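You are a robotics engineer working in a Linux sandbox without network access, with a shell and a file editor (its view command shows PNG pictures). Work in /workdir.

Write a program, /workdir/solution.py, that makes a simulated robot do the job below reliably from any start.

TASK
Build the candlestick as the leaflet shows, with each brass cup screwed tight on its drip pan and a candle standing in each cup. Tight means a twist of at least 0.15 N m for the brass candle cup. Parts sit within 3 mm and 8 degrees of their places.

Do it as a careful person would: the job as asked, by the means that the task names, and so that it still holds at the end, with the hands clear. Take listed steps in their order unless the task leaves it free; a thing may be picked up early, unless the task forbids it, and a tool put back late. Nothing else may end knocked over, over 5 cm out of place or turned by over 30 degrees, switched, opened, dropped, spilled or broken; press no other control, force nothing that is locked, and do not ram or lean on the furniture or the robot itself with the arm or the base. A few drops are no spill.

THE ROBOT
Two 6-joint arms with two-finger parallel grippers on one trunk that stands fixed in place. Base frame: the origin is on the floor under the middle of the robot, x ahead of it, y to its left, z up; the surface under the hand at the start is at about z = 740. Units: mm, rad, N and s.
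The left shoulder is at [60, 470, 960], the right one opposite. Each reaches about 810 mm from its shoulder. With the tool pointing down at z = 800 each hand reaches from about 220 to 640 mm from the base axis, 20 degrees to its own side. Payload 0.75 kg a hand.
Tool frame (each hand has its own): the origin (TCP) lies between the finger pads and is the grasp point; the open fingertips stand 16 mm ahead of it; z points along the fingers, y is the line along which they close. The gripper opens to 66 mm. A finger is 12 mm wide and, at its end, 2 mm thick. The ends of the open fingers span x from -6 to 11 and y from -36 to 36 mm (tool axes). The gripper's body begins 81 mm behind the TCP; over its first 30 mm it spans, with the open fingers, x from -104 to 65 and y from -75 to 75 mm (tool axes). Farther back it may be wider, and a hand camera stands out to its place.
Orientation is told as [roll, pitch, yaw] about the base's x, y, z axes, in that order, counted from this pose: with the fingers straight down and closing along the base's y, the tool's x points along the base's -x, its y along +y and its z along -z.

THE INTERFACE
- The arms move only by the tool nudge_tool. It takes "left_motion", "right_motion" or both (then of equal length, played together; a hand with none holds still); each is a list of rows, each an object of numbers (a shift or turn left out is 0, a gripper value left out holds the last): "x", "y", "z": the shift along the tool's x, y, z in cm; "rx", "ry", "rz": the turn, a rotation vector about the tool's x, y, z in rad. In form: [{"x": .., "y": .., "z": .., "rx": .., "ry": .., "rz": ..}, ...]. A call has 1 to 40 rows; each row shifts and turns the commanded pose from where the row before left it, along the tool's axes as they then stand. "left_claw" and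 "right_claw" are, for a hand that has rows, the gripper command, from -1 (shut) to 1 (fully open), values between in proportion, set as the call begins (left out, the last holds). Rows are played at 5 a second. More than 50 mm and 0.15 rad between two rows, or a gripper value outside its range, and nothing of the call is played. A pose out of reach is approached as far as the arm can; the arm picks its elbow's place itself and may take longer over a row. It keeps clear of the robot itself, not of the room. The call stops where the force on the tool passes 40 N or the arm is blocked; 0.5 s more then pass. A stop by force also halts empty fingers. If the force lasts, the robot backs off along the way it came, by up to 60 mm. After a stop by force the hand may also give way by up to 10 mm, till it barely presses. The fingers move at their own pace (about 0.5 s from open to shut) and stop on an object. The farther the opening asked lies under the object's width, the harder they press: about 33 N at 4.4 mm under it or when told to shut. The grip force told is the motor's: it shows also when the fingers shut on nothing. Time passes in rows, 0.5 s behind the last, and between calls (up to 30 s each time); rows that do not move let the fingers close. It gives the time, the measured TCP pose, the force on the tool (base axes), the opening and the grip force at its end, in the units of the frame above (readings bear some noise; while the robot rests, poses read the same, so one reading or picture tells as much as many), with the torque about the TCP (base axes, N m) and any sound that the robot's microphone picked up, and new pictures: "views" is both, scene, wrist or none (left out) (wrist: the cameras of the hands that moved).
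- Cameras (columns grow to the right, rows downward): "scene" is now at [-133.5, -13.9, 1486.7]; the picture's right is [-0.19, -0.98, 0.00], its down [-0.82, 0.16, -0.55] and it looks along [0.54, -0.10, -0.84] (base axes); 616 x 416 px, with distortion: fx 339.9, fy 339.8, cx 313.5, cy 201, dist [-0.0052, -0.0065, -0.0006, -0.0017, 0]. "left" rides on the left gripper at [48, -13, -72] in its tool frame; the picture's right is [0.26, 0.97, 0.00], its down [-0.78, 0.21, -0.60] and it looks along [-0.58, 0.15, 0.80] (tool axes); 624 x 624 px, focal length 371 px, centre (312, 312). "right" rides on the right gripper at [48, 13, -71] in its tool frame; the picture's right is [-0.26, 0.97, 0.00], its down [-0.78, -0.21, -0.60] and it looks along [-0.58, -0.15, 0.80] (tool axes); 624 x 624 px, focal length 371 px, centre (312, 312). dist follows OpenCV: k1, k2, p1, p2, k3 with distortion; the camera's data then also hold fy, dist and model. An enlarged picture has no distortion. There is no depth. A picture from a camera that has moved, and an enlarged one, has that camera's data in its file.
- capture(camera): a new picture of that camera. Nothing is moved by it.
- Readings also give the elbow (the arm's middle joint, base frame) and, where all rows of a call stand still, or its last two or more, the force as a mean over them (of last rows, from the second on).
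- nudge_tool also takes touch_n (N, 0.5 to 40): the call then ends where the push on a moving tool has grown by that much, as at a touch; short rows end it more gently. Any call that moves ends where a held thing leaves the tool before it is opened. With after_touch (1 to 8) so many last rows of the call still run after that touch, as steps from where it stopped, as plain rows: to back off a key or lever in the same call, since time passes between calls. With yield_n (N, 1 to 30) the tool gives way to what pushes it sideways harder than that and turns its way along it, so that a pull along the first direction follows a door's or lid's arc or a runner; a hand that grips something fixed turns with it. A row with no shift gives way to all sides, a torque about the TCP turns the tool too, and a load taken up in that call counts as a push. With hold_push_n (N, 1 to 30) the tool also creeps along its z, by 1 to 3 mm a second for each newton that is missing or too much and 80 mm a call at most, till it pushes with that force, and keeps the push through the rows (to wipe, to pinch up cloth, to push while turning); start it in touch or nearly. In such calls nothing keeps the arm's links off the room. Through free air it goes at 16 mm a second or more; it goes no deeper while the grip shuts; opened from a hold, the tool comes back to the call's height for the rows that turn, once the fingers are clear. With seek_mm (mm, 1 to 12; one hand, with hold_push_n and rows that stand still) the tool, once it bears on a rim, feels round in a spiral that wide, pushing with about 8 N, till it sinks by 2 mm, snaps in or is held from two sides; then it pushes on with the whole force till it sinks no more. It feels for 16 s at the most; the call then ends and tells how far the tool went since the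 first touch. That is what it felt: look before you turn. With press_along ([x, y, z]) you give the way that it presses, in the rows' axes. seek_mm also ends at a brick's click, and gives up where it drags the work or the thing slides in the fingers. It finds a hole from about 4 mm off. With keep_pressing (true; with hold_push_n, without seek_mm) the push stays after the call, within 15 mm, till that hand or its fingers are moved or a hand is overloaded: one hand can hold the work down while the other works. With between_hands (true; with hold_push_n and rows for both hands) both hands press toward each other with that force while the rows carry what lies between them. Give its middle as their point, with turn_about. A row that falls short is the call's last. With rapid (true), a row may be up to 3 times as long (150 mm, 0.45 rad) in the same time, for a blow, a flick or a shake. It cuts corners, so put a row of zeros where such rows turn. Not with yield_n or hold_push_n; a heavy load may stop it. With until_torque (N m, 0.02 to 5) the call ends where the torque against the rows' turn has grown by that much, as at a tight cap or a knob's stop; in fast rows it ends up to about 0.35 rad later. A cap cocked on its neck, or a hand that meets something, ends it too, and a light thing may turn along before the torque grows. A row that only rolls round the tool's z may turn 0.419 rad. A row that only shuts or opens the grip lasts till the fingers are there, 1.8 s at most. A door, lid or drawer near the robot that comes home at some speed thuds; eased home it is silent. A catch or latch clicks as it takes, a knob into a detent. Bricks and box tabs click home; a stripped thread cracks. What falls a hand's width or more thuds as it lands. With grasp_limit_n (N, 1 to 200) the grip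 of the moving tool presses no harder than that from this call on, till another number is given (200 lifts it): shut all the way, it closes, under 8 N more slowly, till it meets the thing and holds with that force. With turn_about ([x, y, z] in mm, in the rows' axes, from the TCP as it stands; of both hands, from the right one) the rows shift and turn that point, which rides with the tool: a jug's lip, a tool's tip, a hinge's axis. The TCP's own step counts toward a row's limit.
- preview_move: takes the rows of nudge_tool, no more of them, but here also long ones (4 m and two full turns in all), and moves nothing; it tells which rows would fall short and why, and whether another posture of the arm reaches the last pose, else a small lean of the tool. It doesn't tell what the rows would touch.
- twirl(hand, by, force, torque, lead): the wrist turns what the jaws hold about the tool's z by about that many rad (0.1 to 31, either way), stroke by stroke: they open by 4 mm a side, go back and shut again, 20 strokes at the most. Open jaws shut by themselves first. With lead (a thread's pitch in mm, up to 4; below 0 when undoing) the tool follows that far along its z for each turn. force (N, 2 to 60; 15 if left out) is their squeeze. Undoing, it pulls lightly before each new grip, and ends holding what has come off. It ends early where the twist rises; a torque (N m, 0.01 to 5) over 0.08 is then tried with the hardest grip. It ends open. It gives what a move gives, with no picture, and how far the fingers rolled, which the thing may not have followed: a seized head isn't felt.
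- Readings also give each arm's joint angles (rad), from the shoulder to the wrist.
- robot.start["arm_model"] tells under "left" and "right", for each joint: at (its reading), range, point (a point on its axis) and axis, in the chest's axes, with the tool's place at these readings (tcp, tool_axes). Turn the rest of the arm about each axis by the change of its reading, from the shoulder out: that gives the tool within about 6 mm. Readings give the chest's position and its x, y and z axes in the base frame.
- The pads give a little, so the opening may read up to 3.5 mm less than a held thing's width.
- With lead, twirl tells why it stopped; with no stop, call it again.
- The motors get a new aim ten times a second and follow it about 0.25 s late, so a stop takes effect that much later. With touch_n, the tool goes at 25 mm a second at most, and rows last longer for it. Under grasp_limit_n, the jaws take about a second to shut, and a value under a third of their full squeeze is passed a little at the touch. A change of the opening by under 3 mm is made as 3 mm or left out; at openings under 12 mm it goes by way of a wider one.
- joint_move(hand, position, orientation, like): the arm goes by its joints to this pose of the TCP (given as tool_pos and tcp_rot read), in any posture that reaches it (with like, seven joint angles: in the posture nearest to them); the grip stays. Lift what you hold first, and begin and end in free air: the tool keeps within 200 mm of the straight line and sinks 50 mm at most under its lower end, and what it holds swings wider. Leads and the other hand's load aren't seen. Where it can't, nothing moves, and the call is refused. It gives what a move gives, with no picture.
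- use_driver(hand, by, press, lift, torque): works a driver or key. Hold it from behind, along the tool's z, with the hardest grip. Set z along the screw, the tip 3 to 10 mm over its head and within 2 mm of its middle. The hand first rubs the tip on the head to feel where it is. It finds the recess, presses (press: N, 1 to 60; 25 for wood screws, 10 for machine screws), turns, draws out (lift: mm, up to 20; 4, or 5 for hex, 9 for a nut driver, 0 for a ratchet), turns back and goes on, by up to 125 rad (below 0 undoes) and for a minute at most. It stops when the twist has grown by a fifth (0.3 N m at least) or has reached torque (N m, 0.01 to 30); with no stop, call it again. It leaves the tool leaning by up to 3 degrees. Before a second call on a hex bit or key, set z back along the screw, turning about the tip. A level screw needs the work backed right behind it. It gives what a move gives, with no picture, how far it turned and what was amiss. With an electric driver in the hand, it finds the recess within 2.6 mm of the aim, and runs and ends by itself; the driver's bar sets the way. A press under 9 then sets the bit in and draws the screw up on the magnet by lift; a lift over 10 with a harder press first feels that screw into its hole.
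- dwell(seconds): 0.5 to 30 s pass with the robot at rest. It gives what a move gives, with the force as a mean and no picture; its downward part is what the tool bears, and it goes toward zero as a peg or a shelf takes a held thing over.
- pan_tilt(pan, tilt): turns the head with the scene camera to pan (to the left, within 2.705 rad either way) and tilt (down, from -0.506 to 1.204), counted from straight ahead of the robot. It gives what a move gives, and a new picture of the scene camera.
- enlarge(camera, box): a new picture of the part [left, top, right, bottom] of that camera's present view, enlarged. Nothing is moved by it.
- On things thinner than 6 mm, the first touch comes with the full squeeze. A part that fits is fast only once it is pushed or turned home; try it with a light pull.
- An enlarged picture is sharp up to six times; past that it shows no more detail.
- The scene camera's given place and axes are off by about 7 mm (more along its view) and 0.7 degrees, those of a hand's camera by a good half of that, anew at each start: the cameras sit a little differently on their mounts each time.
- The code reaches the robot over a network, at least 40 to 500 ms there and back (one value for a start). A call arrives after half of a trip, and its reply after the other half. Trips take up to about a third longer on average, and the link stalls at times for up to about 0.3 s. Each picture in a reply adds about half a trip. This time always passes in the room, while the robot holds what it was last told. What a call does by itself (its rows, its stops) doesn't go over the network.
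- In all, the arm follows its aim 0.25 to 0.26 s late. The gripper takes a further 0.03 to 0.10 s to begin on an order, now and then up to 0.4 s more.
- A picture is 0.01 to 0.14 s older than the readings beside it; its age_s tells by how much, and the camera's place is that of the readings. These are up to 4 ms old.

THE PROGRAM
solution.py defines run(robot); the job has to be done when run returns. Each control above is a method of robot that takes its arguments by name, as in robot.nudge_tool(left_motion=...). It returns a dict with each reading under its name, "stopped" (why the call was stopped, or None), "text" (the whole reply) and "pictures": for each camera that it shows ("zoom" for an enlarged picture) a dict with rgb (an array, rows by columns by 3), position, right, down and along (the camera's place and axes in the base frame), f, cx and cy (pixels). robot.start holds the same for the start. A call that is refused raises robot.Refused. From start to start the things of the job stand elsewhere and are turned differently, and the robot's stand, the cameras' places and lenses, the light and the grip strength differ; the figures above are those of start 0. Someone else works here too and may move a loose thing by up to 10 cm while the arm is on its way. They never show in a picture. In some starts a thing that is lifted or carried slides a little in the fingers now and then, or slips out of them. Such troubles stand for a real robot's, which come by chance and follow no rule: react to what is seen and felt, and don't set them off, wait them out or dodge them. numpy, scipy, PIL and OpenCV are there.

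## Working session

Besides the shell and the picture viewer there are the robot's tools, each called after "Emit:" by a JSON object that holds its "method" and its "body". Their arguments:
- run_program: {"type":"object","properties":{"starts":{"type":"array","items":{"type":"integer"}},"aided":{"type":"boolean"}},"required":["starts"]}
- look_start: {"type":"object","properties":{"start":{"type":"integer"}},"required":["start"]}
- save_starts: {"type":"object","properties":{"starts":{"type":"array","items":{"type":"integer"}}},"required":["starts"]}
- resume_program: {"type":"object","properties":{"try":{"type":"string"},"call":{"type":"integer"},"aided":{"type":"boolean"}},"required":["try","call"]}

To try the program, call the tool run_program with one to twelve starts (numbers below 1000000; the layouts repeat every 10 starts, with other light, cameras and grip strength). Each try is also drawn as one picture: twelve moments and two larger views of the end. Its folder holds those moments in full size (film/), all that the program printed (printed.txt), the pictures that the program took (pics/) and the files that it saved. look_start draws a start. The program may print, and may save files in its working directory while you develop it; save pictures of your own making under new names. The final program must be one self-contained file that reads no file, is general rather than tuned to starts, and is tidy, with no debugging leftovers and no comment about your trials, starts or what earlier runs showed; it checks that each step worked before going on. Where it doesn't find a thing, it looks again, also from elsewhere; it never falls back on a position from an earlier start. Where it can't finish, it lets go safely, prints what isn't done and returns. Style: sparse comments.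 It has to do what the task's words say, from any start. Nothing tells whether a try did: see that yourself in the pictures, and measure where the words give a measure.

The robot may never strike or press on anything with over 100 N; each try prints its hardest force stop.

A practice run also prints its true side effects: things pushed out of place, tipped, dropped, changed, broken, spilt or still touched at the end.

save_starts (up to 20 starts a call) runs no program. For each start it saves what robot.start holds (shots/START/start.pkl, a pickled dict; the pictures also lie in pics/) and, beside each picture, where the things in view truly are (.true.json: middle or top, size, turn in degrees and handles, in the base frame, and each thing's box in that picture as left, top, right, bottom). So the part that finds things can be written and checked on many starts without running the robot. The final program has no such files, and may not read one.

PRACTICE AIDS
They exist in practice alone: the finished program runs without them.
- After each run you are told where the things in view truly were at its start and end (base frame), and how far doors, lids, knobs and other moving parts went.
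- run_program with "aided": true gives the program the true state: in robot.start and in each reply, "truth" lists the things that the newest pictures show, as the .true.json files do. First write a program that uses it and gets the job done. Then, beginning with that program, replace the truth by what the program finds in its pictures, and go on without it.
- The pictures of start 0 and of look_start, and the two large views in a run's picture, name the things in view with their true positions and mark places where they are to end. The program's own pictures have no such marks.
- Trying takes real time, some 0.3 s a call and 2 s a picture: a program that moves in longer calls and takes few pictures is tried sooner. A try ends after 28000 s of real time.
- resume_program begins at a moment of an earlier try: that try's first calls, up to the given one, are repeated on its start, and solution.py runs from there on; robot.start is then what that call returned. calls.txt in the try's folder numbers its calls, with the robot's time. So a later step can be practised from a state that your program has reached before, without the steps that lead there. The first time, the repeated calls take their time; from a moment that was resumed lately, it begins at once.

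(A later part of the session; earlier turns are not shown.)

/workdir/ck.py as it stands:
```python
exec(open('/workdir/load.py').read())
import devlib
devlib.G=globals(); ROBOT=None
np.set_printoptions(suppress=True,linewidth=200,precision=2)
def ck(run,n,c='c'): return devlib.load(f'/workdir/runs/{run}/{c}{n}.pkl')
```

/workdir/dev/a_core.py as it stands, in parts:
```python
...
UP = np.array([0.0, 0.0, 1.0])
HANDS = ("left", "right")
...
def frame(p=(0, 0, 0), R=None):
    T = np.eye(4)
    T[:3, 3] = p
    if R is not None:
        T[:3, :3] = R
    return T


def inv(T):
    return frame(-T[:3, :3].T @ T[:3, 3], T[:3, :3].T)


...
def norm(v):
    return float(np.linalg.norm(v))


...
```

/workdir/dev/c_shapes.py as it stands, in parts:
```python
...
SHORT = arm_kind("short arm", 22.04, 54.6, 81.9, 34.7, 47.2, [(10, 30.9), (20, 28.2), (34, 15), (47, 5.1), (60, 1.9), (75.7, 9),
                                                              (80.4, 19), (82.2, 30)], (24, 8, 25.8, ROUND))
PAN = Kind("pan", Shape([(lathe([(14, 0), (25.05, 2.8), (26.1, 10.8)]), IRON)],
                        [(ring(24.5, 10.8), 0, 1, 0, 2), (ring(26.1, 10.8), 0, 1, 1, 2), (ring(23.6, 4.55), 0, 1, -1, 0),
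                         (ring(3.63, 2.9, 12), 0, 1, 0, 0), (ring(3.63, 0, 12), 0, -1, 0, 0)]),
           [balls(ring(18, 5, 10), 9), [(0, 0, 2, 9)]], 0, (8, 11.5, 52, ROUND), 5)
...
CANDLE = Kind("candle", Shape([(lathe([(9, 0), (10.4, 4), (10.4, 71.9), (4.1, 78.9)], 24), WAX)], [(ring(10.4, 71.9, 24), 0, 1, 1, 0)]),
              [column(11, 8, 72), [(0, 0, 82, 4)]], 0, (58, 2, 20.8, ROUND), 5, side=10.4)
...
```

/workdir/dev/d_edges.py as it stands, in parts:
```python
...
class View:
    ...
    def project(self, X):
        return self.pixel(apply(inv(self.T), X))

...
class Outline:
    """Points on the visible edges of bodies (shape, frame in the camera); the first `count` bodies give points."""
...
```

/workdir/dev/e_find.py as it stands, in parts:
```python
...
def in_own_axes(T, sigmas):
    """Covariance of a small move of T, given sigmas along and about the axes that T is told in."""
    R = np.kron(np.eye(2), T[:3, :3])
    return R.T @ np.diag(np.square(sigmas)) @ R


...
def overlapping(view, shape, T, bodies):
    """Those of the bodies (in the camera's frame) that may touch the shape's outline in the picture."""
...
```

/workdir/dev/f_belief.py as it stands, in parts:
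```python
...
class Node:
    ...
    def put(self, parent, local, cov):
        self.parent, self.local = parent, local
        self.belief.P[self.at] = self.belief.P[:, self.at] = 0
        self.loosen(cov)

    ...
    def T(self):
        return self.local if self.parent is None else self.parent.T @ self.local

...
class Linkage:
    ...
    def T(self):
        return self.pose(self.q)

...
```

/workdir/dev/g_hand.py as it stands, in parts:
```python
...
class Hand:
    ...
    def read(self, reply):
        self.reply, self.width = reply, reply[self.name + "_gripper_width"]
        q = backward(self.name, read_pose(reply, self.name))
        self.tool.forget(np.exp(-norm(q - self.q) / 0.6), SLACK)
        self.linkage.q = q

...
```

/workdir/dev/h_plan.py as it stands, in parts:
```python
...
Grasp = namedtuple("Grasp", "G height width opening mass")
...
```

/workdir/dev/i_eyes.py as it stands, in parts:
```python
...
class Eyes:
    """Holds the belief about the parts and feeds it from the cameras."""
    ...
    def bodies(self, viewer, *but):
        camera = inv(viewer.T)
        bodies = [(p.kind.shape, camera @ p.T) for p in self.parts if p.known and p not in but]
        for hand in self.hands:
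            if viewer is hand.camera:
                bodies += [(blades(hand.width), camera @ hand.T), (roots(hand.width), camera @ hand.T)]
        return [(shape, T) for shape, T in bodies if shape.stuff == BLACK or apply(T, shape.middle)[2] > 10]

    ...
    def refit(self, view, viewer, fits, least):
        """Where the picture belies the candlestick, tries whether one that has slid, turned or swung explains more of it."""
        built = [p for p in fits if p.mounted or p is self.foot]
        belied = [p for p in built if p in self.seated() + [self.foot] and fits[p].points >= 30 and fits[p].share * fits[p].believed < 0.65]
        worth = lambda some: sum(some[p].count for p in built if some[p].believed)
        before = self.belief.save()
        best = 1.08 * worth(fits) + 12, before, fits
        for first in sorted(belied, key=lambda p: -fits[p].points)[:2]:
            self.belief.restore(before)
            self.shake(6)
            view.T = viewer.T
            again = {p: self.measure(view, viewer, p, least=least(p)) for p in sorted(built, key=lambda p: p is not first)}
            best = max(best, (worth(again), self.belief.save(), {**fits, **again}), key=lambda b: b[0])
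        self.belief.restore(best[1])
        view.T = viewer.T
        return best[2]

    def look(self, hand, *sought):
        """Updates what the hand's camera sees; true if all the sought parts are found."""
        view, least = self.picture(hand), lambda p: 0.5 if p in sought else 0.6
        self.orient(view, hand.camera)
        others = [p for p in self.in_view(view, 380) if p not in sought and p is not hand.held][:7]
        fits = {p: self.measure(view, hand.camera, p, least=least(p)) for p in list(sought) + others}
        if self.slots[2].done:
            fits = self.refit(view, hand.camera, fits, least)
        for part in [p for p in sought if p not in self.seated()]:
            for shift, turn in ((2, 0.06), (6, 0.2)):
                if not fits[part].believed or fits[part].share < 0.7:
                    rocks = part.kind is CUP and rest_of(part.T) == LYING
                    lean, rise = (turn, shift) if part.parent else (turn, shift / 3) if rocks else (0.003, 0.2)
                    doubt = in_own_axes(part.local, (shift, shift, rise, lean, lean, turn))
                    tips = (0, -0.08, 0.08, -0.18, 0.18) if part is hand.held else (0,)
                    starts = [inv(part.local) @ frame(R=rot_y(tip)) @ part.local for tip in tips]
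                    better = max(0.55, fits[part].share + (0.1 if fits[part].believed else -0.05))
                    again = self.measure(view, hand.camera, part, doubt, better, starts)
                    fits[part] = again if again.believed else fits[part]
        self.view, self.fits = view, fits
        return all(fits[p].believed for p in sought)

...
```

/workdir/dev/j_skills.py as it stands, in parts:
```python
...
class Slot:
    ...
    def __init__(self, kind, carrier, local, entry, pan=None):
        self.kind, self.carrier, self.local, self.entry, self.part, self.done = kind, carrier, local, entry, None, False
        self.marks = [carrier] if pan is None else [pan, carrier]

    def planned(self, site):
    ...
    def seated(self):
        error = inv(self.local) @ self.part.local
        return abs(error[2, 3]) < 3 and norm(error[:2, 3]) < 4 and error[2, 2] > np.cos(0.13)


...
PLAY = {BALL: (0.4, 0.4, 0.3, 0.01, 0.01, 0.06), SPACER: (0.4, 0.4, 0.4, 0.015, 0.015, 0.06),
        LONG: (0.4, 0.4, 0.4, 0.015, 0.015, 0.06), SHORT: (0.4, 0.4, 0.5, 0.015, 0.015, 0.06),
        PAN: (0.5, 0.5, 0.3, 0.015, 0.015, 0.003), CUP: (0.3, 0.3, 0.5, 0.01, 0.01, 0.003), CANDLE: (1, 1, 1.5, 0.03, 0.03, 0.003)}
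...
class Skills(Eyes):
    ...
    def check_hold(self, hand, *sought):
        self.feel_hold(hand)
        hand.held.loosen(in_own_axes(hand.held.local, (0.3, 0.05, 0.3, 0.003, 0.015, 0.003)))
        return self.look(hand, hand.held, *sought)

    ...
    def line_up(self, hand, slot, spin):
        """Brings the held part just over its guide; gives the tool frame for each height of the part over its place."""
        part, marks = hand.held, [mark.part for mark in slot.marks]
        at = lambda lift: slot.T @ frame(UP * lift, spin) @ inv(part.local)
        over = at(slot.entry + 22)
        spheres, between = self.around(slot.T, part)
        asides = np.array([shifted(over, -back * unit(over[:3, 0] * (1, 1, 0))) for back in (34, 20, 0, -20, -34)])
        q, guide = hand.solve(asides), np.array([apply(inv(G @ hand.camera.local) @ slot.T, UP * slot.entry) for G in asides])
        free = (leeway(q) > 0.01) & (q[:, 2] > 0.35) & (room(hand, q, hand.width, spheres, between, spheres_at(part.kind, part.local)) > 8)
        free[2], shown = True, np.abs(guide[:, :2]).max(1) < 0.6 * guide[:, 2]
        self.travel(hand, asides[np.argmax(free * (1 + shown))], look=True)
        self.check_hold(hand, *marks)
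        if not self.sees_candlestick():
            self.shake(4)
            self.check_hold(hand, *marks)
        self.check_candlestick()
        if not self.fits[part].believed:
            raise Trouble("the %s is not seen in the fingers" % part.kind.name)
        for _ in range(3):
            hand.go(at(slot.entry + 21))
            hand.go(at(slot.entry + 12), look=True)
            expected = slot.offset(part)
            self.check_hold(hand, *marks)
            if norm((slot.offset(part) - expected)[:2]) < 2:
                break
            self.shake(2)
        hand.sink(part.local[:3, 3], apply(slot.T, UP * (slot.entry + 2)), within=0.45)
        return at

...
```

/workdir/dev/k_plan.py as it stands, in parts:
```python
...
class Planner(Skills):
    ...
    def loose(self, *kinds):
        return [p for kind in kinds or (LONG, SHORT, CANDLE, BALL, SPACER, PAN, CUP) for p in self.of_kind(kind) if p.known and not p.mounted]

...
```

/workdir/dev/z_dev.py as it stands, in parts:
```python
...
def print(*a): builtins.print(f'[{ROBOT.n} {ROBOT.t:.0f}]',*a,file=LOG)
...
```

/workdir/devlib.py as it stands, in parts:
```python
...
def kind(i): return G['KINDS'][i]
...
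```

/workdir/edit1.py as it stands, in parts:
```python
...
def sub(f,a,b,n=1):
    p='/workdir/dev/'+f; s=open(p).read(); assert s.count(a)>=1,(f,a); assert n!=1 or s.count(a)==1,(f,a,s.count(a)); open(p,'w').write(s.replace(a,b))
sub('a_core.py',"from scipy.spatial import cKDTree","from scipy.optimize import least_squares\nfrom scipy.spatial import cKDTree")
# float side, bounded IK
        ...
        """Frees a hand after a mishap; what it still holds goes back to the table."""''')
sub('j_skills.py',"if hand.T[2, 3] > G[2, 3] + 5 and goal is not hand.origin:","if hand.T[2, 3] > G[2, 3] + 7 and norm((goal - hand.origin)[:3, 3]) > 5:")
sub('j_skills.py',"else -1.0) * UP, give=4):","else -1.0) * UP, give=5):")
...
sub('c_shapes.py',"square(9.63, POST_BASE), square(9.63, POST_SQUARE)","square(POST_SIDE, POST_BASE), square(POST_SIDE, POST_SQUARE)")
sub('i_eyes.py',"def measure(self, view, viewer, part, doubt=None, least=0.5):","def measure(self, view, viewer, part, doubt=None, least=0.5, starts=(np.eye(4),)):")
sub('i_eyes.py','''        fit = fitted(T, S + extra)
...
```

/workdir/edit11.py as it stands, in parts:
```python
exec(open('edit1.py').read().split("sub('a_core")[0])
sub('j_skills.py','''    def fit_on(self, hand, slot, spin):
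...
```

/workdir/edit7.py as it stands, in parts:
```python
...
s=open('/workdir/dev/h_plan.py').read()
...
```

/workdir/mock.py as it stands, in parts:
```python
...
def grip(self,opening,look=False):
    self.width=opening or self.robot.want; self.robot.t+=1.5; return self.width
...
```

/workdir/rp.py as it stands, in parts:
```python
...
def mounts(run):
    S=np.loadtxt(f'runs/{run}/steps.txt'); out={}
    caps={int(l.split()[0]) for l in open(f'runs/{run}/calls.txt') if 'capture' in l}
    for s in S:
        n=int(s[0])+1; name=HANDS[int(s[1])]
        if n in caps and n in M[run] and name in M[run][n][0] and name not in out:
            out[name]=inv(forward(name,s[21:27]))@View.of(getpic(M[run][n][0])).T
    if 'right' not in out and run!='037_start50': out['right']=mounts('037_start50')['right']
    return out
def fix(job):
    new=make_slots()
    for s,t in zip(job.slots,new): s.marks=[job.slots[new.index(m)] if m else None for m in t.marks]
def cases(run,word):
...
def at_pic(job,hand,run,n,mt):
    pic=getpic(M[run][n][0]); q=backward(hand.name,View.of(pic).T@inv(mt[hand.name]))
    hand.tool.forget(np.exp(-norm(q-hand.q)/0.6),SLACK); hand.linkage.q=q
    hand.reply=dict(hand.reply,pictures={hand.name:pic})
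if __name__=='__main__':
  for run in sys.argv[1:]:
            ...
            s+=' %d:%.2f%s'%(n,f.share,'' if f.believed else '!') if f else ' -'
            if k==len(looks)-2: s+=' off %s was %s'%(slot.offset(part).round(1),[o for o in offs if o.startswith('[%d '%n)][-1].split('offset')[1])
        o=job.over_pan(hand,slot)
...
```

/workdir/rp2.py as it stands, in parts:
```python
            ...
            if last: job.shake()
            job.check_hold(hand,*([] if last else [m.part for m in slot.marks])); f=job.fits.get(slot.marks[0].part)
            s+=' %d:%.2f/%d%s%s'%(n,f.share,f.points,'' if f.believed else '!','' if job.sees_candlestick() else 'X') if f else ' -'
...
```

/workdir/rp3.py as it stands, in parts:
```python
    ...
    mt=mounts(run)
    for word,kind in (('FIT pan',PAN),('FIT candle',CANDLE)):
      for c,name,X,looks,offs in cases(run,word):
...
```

```bash
cd /workdir; cat > edit12.py <<'E'
exec(open('edit1.py').read().split("sub('a_core")[0])
sub('j_skills.py',"        self.marks = [carrier] if pan is None else [pan, carrier]\n","        self.mark = pan or carrier\n")
sub('j_skills.py',"part, marks = hand.held, [mark.part for mark in slot.marks]","part, mark = hand.held, slot.mark.part")
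sub('j_skills.py',"self.check_hold(hand, *marks)","self.check_hold(hand, mark)",0)
sub('j_skills.py',"slot.marks[0].part","slot.mark.part")
sub('j_skills.py',"LONG: (0.4, 0.4, 0.4, 0.015, 0.015, 0.06), SHORT: (0.4, 0.4, 0.5, 0.015, 0.015, 0.06)","LONG: (0.4, 0.4, 0.4, 0.02, 0.018, 0.06), SHORT: (0.4, 0.4, 0.5, 0.02, 0.024, 0.06)")
sub('i_eyes.py',"for part in [p for p in sought if p not in self.seated()]:","for part in [p for p in sought if not (p.kind is PAN and p in self.seated())]:")
sub('i_eyes.py',"fits[p].share * fits[p].believed < 0.65]","fits[p].share * fits[p].believed < 1.3 - least(p)]")
E
python3 edit12.py; sed -i 's/s.marks=\[job.slots\[new.index(m)\] if m else None for m in t.marks\]/s.mark=job.slots[new.index(t.mark)] if t.mark else None/; s/\[m.part for m in slot.marks\]/[slot.mark.part]/; s/slot.marks\[0\]/slot.mark/' rp.py rp2.py; sed -i "s/if k==len(looks)-2: s+=' off/if k==len(looks)-2 and any(o.startswith('[%d '%n) for o in offs): s+=' off/" rp.py
(ls -d runs/037_start* | cut -c6- | xargs -P 2 -n 1 python3 rp2.py) > a.txt 2>&1; grep -c ^ok a.txt; grep -v ^ok a.txt | cut -c1-170; (ls -d runs/03[57]_start* | cut -c6- | xargs -P 2 -n 1 python3 rp.py) > b.txt 2>&1; wc -l b.txt; python3 - <<'E'
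import re,numpy as np
for l in open('b.txt'):
    m=re.findall(r'\[([^\]]*)\]',l)
    try:
        a,b,o=[np.array(x.split(),float) for x in m]
        if np.linalg.norm((a-b)[:2])>1 or not 1.5<o[2]<4 or np.linalg.norm(o[:2])>2 or '!' in l: print(l.strip()[:170])
    except Exception: print(l.strip()[:170])
E
```

```text
75
FLAG 733 pan 816  426:0.67/55 428:1.00/17! diff [-0.  -0.1  0.1] 442:0.86/21 miss 1 z 7.9
FLAG 750 candle 833  842:0.65/155 844:0.83/90 diff [ 0.9 -0.8  3.9] 866:0.60/43
FLAG 750 candle 881  943:0.74/148 945:0.87/112 diff [ 1.7 -0.   2.4] 966:0.83/72
FLAG 751 candle 902  1119:0.89/150 1121:0.98/56 diff [ 0.7 -0.6  0.4] 1142:0.87/23
FLAG 752 candle 834  913:0.94/154 915:0.00/0! diff [ 0.2  1.7 -0.9] 939:1.00/16!
FLAG 752 candle 834  954:0.96/135 956:0.00/0! diff [-1.2 -0.2  0.2] 976:1.00/15!
FLAG 755 pan 816  394:0.91/54 396:0.00/0! diff [-0.9  0.3 -1.9] 407:0.67/21! miss 0 z -3.7
FLAG 755 pan 817  417:0.91/68 419:0.00/0! diff [ 0.4  0.2 -0.1] 433:0.12/16! miss 1 z 0.4
FLAG 755 pan 817  455:0.86/70 457:0.00/0! diff [ 0.1 -0.1 -0.4] 467:0.47/17! miss 1 z -1.6
FLAG 756 pan 816  370:0.85/59 372:0.00/0! diff [-0.2 -1.1 -2. ] 384:0.69/13! miss 0 z -3.3
FLAG 754 candle 903  997:0.72/153 999:0.73/15! diff [-1.2 -0.3  1. ] 1016:0.82/22
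FLAG 756 candle 834  846:0.71/153 848:1.00/22 diff [ 3.7 -0.1  5.7] 864:1.00/22
FLAG 756 candle 882  916:0.96/141 918:0.00/0! diff [-1.4  0.9  1.2] 936:0.00/0!
FLAG 757 candle 834  926:1.00/136 928:1.00/49 diff [-1.4  0.8 -0. ] 944:1.00/21
FLAG 757 candle 882  956:0.69/153 958:1.00/49 diff [1.6 0.1 2.8] 975:0.00/0!
FLAG 758 pan 816  423:0.66/32 425:0.00/0! diff [-1.1 -0.2 -0.9] 442:0.60/15! miss 0 z -3.3
FLAG 757 candle 882  1055:0.96/112 1057:1.00/17! diff [0.2 1.4 1.2] 1073:1.00/30
FLAG 758 candle 882  989:0.94/157 991:0.00/0! diff [-2.8 -0.6  0.6] 1007:0.92/13!
111 b.txt
531 866  704:0.69 706:1.00 off [-0.4  2.8 18.5] was  [-0.3  1.2 20.5] 718:0.90 OVER [0.3 0.5 3.3]
531 820  805:0.75 807:0.94 off [-1.6 -0.6 20.4] was  [-0.6 -1.3 21.7] 817:0.84 OVER [-1.1 -0.   3. ]
534 867  645:0.56 647:0.94 off [ 0.7  2.  21. ] was  [ 0.9  0.9 21.7] 658:0.91 OVER [0.  0.7 2.4]
536 869  677:0.88 679:0.93 692:0.78 695:0.83 696:0.82 698:0.87 off [ 0.2  1.  20.6] was  [ 0.   1.9 20.3] 708:0.81 OVER [ 1.2 -1.2  6.8]
539 820  492:0.82 494:0.92 off [-1.4 -1.2 22.9] was  [-0.  -0.9 22.4] 506:0.83 OVER [-0.9 -0.1  2.7]
536 867  748:0.84 750:0.91 759:0.84 762:0.46! 763:0.80 OVER [32.8 16.1 24.8]
539 870  597:0.89 599:0.98 off [-0.1  0.9 20.8] was  [ 0.1 -0.4 21.7] 606:0.93 OVER [-0.1  0.8  2.9]
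536 866  818:0.85 820:0.88 829:0.85 832:0.86 833:0.87 OVER [32.  12.9 29.6]
536 865  878:0.86 880:0.95 887:0.89 890:0.84 891:0.85 OVER [35.  14.8 20.6]
536 865  944:0.88 946:0.93 953:0.81 956:0.85 OVER [34.7 11.6 26.1]
743 821  681:0.96 683:0.88 685:0.85 off [ 0.6  1.3 25.6] was  [ 0.3  0.9 24.6] 704:0.52! OVER [ 3.9  5.3 10.9]
536 864  1005:0.86 1007:0.86 1014:0.84 1017:0.88 1018:0.88 OVER [33.8 13.8 28.6]
536 864  1066:0.88 1068:0.88 1076:0.87 1079:0.86 1080:0.86 OVER [33.3 11.  26.5]
751 821  652:0.65 654:0.68 off [ 1.3 -0.9 21.4] was  [ 0.2 -0.9 20.5] 663:0.86 OVER [-1.3  0.8  2.7]
536 864  1136:0.87 1138:0.92 1146:0.86 1149:0.87 OVER [33.9 13.2 28.2]
536 864  1200:0.87 1202:0.89 1210:0.87 1213:0.88 OVER [33.  14.1 29.5]
752 867  682:0.41! 684:0.91 off [-0.6 -0.3 22.7] was  [-0.2  0.3 23.2] 698:0.83 OVER [ 0.8 -0.2  2.8]
536 865  1261:0.87 1263:0.84 1272:0.86 1275:0.87 OVER [33.1 14.5 28. ]
536 865  1323:0.89 1325:0.91 1332:0.79 1335:0.85 1336:0.86 OVER [34.7 15.7 18. ]
536 864  1384:0.88 1386:0.09! 1393:0.83 1396:0.88 OVER [33.1 13.7 28.9]
536 864  1452:0.87 1453:0.88 1455:0.90 1462:0.85 1465:0.86 1466:0.85 OVER [33.5 11.4 28.3]
754 888  784:0.99 786:0.95 off [ 1.6 -0.  25.1] was  [ 0.5  0.1 26.3] 801:0.91 OVER [-0.1  0.4  3.5]
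536 865  1516:0.89 1518:0.93 1525:0.38! 1528:0.88 OVER [34.6 15.  30.4]
756 818  565:0.63 567:0.96 off [-2.  -2.5 19.4] was  [-0.3 -1.5 21.4] 581:0.83 OVER [-0.6  0.1  2.8]
536 865  1579:0.87 1581:0.88 1589:0.85 1592:0.34! 1593:0.86 OVER [33.5 13.3 26.4]
536 865  1647:0.88 1649:0.87 1656:0.83 1659:0.83 OVER [33.2 15.4 20. ]
757 866  645:0.92 647:0.82 off [-0.3 -1.5 22. ] was  [-0.6 -0.2 25.2] 659:0.86 OVER [-0.1 -0.8  2.4]
536 864  1711:0.87 1713:0.94 1720:0.82 1723:0.88 OVER [35.  13.3 23.3]
536 864  1760:0.89 1762:0.92 1769:0.79 1772:0.89 OVER [35.4 14.3 23.2]
758 820  564:0.90 566:0.89 off [-1.8 -0.8 23.2] was  [-0.8  0.3 22. ] 581:0.85 OVER [0.7 0.3 3.1]
536 865  1823:0.89 1825:0.89 1832:0.88 1835:0.90 OVER [36.  15.  23.3]
536 865  1883:0.89 1885:0.86 1893:0.81 1896:0.89 1897:0.90 OVER [36.8 14.5 20. ]
536 864  1952:0.87 1954:0.18! 1963:0.87 1966:0.88 OVER [34.9 10.8 29.3]
759 868  570:0.79 572:0.82 574:0.79 off [  0.7 -10.7  22.5] was  [ 0.2  1.7 21.8] 582:0.90 OVER [  1.  -12.6   1.2]
759 865  899:0.01! 900:0.07! OVER None
759 867  929:0.00! 930:0.01! OVER None
536 864  2019:0.89 2020:0.88 2022:0.89 2030:0.85 2033:0.19! 2034:0.89 OVER [32.9 11.2 26.1]
759 867  959:0.04! 960:0.03! OVER None
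759 867  990:0.01! 991:0.00! OVER None
536 865  2087:0.90 2089:0.89 2097:0.86 2100:0.87 OVER [33.1 14.4 27.5]
759 867  1019:0.00! 1020:0.02! OVER None
536 868  2221:0.42! 2222:0.40! OVER [33.1 16.4 35.2]
759 867  1050:0.01! 1051:0.01! OVER None
536 868  2250:0.41! 2251:0.41! 2253:0.87 off [-2.4  0.2 27.8] was  [-2.6 -0.1 29.7] 2262:0.88 OVER [ -1.7 -12.5  20.5]
759 867  1082:0.04! 1083:0.04! OVER None
759 871  1114:0.00! 1115:0.01! OVER None
759 871  1144:0.00! 1146:0.07! 1148:0.04! off [-2.7 -2.3 19.7] was  [-1.7 -2.1 17.9] 1167:0.10! OVER None
```

```bash
cd /workdir; awk -F'[][ ]' '$2>=676 && $2<=765' runs/035_start36/log.txt | cut -c1-190 | grep -vE "grip|TEXT" | head -48 | grep -vE "^\[(71|72|73)"; sed -e "s/            if k==len(looks)-2 and/            o=job.over_pan(hand,slot); s+='' if o is None or o[2]>15 else ' <%s>'%o.round(1)\n            if 0 and/" rp.py > rp4.py; python3 rp4.py 035_start36 | sed 's/ [0-9]*:[0-9.!]*//g' | cut -c1-100 | head -16
```

```text
[676 1426] SCREW [238.3  -8.2 868.6]
[677 1433]   look r cup0.98/133 d[0.5 0.6 0.8] r[ 0.2  0.  -0.1] sho0.64!/7 d[-0.1 -0.8  0.2] r[-0.1  0.3  0.3] e[-6.6  4.2  0.4]y-0t1 pan0.91 can0.99
[679 1437]   offset [ 0.9  0.6 20.7]
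[679 1437]   look r cup0.98/132 d[0.1 0.1 0.2] r[0.1 0.  0. ] sho0.95/18 d[1.1 1.  1.7] r[-0.4  1.   0.5] e[-5.2  5.1  2.2]y0t1 lon0.00! foo1.00 pan0.93 can1.00
[679 1437]   offset [ 2.8  0.2 17.6]
[683 1443]   sink True -2.2,-1.3,6.2 -0.7,-1.9,2.0 0.7,-0.1,0.2 -1.1,-1.1,0.1 0.4,0.1,0.5 Fz -0.3
[691 1454]   sink False 0.6,0.2,8.5 0.9,1.1,8.4 0.4,0.0,3.7 0.1,-0.4,1.4 0.0,-0.3,1.2 0.1,-0.1,1.1 0.3,0.3,1.1 -0.1,0.5,1.1 -0.1,0.6,1.0 Fz 3.1
[692 1459]   roll 5.41 -> 2.69 M 0.02 
[692 1459]   look r cup0.93/124 d[0.  0.1 0.1] r[ 0.2 -0.  -0.1] sho0.00! lon0.77 foo0.90 pan0.15! pan0.64 spa0.00! bal0.00!
[692 1459]   offset [-2.2  4.   7.1]
[693 1462]   roll -5.39 -> -2.68 M 0.04 
[695 1466]   look r cup0.98/123 d[0.1 0.  0.1] r[ 0. -0. -0.] sho0.27!/3 d[-0.1  0.  -0.1] r[ 0.  0. -0.] e[-5.9  3.3  1.7]y-4 pan0.22! can0.98
[696 1466]   look r cup0.99/132 d[0.  0.  0.1] r[ 0. -0. -0.] sho0.73!/8 d[ 0.1 -0.6  0.1] r[-0.  -0.1  3.3] e[-5.8  2.7  1.8]y-1 pan0.81 can0.98
[698 1470]   offset [ 0.3  1.9 20.2]
[698 1470]   look r cup0.96/130 d[0. 0. 0.] r[ 0. -0. -0.] sho0.93!/13 d[-0.2 -0.1 -0.1] r[ 0.   0.  -0.1] e[-5.9  2.6  1.7]y-1 lon0.00! foo1.00 pan0.91 can1.00
[698 1470]   offset [ 0.   1.9 20.3]
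[704 1478]   sink True 0.8,-1.8,8.8 0.3,0.4,5.6 -0.5,0.5,3.3 -1.4,-2.2,-2.6 -0.5,-0.2,-2.6 -0.5,-0.1,-2.4 -0.4,-0.0,-2.2 Fz -1.7
[707 1482]   sink False -0.4,-0.1,5.8 0.7,2.1,6.0 0.9,-0.0,5.3 -0.1,1.0,4.1 Fz 1.7
[708 1487]   roll 5.42 -> 2.69 M -0.03 
[708 1487]   look r cup0.90/120 d[0. 0. 0.] r[-0. -0. -0.] sho0.00! lon0.94 foo0.76 pan0.41! pan0.79 spa0.00! bal0.00!
[708 1487]   offset [ 0.1 -0.1  6.8]
[709 1491]   roll -5.39 -> -1.7 M -0.01 stopped in r
536 819  <[-0.7  0.5  2.7]> OVER [-0.7  0.5  2.7]
536 818  <[-0.3 -0.4  2.5]> OVER [-0.3 -0.4  2.5]
536 867  <[-0.9 -0.7  3.5]> OVER [-0.9 -0.7  3.5]
536 869  <[-1.6  2.6  9.5]> <[ 1.2 -1.2  6.8]> OVER [ 1.2 -1.2  6.8]
536 867  OVER [32.8 16.1 24.8]
536 866  OVER [32.  12.9 29.6]
536 865  OVER [35.  14.8 20.6]
536 865  OVER [34.7 11.6 26.1]
536 864  OVER [33.8 13.8 28.6]
536 864  OVER [33.3 11.  26.5]
536 864  OVER [33.9 13.2 28.2]
536 864  OVER [33.  14.1 29.5]
536 865  OVER [33.1 14.5 28. ]
536 865  OVER [34.7 15.7 18. ]
536 864  OVER [33.1 13.7 28.9]
536 864  OVER [33.5 11.4 28.3]
```

```bash
cd /workdir; cat > rp5.py <<'E'
exec(open('rp.py').read().split("if __name__")[0])
tiles=[]
om=Eyes.measure
def me(job,view,viewer,part,doubt=None,least=.5,starts=(np.eye(4),)):
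    b=part.T; f=om(job,view,viewer,part,doubt,least,starts)
    if part is MARK: print('   ',part.kind.name,'%.2f/%d'%(f.share,f.points),f.believed,'doubt' if doubt is not None else '',(part.T-b)[:3,3].round(1),'tilt',np.degrees(part.T[:2,2]).round(1),'fit tilt',np.degrees((viewer.T@f.T)[:2,2]).round(1))
    return f
Eyes.measure=me
for run,n0 in (('037_start50',842),('037_start56',846),('037_start57',956),('037_start50',943)):
    mt=mounts(run); kind=CANDLE
    for c,name,X,looks,offs in cases(run,'FIT candle'):
        if looks[0][0]!=n0: continue
        cs=max(int(f[1:-4]) for f in os.listdir(f'runs/{run}') if f[0]=='c' and f.endswith('.pkl') and int(f[1:-4])<=c)
        job=ck(run,cs); fix(job); hand=job.hands[HANDS.index(name)]
        slot=min((s for s in job.slots if s.kind is kind),key=lambda s:norm(s.T[:3,3]-X)); MARK=slot.mark.part
        part=job.loose(kind)[0]; at_pic(job,hand,run,n0,mt)
        R=hand.T[:3,:3]; G=frame(UP*kind.grip[0]-kind.grip[1]*R[:,2],R)
        part.put(hand.tool,inv(G),in_own_axes(inv(G),(1.5,0.3,1.5,0.02,0.04,0.03))); hand.held=part; hand.width=kind.grip[2]-1.5; hand.grasp=Grasp(G,24,kind.grip[2],43,0.03)
        print(run,n0,'prior tilt',np.degrees(MARK.T[:2,2]).round(1)); job.check_hold(hand,MARK); print({p.kind.name[:3]+str(i):(round(f.share,2),f.points,f.believed) for i,(p,f) in enumerate(job.fits.items())})
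        v=job.view; img=(255*(v.rgb/255.)**0.7).astype(np.uint8)
        for p,f in job.fits.items():
            line=Outline(v,[(p.kind.shape,f.T)]+overlapping(v,p.kind.shape,f.T,job.bodies(hand.camera,p)),1,5)
            for q in line.uv: cv2.circle(img,(int(q[0]*16),int(q[1]*16)),12,(0,255,0) if f.believed else (255,0,0),-1,cv2.LINE_AA,4)
        c=np.clip(v.project(MARK.middle).astype(int),130,494); tiles.append(cv2.resize(img[c[1]-130:c[1]+130,c[0]-130:c[0]+130],None,fx=1.5,fy=1.5))
cv2.imwrite('m.png',np.hstack(tiles)[...,::-1])
E
python3 rp5.py
```

```text
037_start50 842 prior tilt [-0.6  0.3]
    cup 1.00/141 True  [-0.4 -0.3  0.9] tilt [-0.7 -0.2] fit tilt [-0.6 -0.9]
    cup 0.65/155 True  [-0.   0.1  0.7] tilt [-0.4  2.6] fit tilt [-0.6  2.5]
    cup 1.00/138 True  [-0.6 -0.8  1.7] tilt [-0.1 -0.8] fit tilt [-0.1 -1.3]
    cup 0.66/156 False doubt [0. 0. 0.] tilt [-0.5  2.4] fit tilt [-0.7  2.4]
    cup 0.65/157 False doubt [0. 0. 0.] tilt [-0.5  2.4] fit tilt [-0.   2.5]
{'can0': (0.83, 46, True), 'cup1': (0.65, 155, True), 'sho2': (0.95, 40, True), 'lon3': (1.0, 10, False), 'foo4': (1.0, 34, True), 'cup5': (0.0, 0, False), 'pan6': (0.62, 61, True), 'cup7': (0.94, 31, True), 'pan8': (0.72, 134, True)}
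037_start56 846 prior tilt [1.1 0.4]
    cup 0.67/149 True  [-1.6  0.  -1. ] tilt [0.5 0.6] fit tilt [-0.1  0.9]
    cup 0.92/146 True  [-1.2 -0.5  1.3] tilt [-0.  -0.5] fit tilt [-0.  -0.7]
    cup 0.71/153 True  [-0.3 -0.1  0.1] tilt [-0.2  2.7] fit tilt [-0.   3.3]
{'can0': (0.94, 33, True), 'cup1': (0.71, 153, True), 'sho2': (1.0, 11, False), 'lon3': (0.0, 0, False), 'foo4': (0.97, 32, True), 'pan5': (0.0, 0, False), 'cup6': (0.95, 73, True), 'pan7': (1.0, 95, True), 'pan8': (0.77, 99, True)}
037_start57 956 prior tilt [0.1 0.4]
    cup 1.00/139 True  [ 0.1 -0.4  0.3] tilt [0.  0.6] fit tilt [0.2 1. ]
    cup 0.69/153 True  [-0.2 -0.   0.7] tilt [ 2.7 -1.2] fit tilt [ 2.2 -1.2]
    cup 0.69/149 False doubt [0. 0. 0.] tilt [ 2.  -1.1] fit tilt [ 1.9 -1.3]
    cup 0.68/148 False doubt [0. 0. 0.] tilt [ 2.  -1.1] fit tilt [ 2.2 -0.9]
{'can0': (0.84, 37, True), 'cup1': (0.69, 153, True), 'sho2': (0.0, 0, False), 'lon3': (0.0, 0, False), 'cup4': (0.91, 116, True), 'foo5': (0.73, 15, False), 'pan6': (0.93, 46, True), 'pan7': (0.69, 121, True), 'can8': (0.57, 30, False)}
037_start50 943 prior tilt [-0.2  0.4]
    cup 0.41/153 False  [0. 0. 0.] tilt [-0.2  0.4] fit tilt [-0.8  0.5]
    cup 0.96/142 True  [-0.8 -0.1  0.2] tilt [-0.3  0.3] fit tilt [-0.7  0.5]
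    cup 0.74/148 True  [ 0.6 -0.1  0.3] tilt [-3.9  1.1] fit tilt [-4.2  1.6]
{'can0': (0.88, 51, True), 'cup1': (0.74, 148, True), 'lon2': (0.0, 0, False), 'foo3': (1.0, 23, True), 'pan4': (0.85, 107, True), 'cup5': (0.32, 37, False), 'pan6': (0.83, 23, True)}
```

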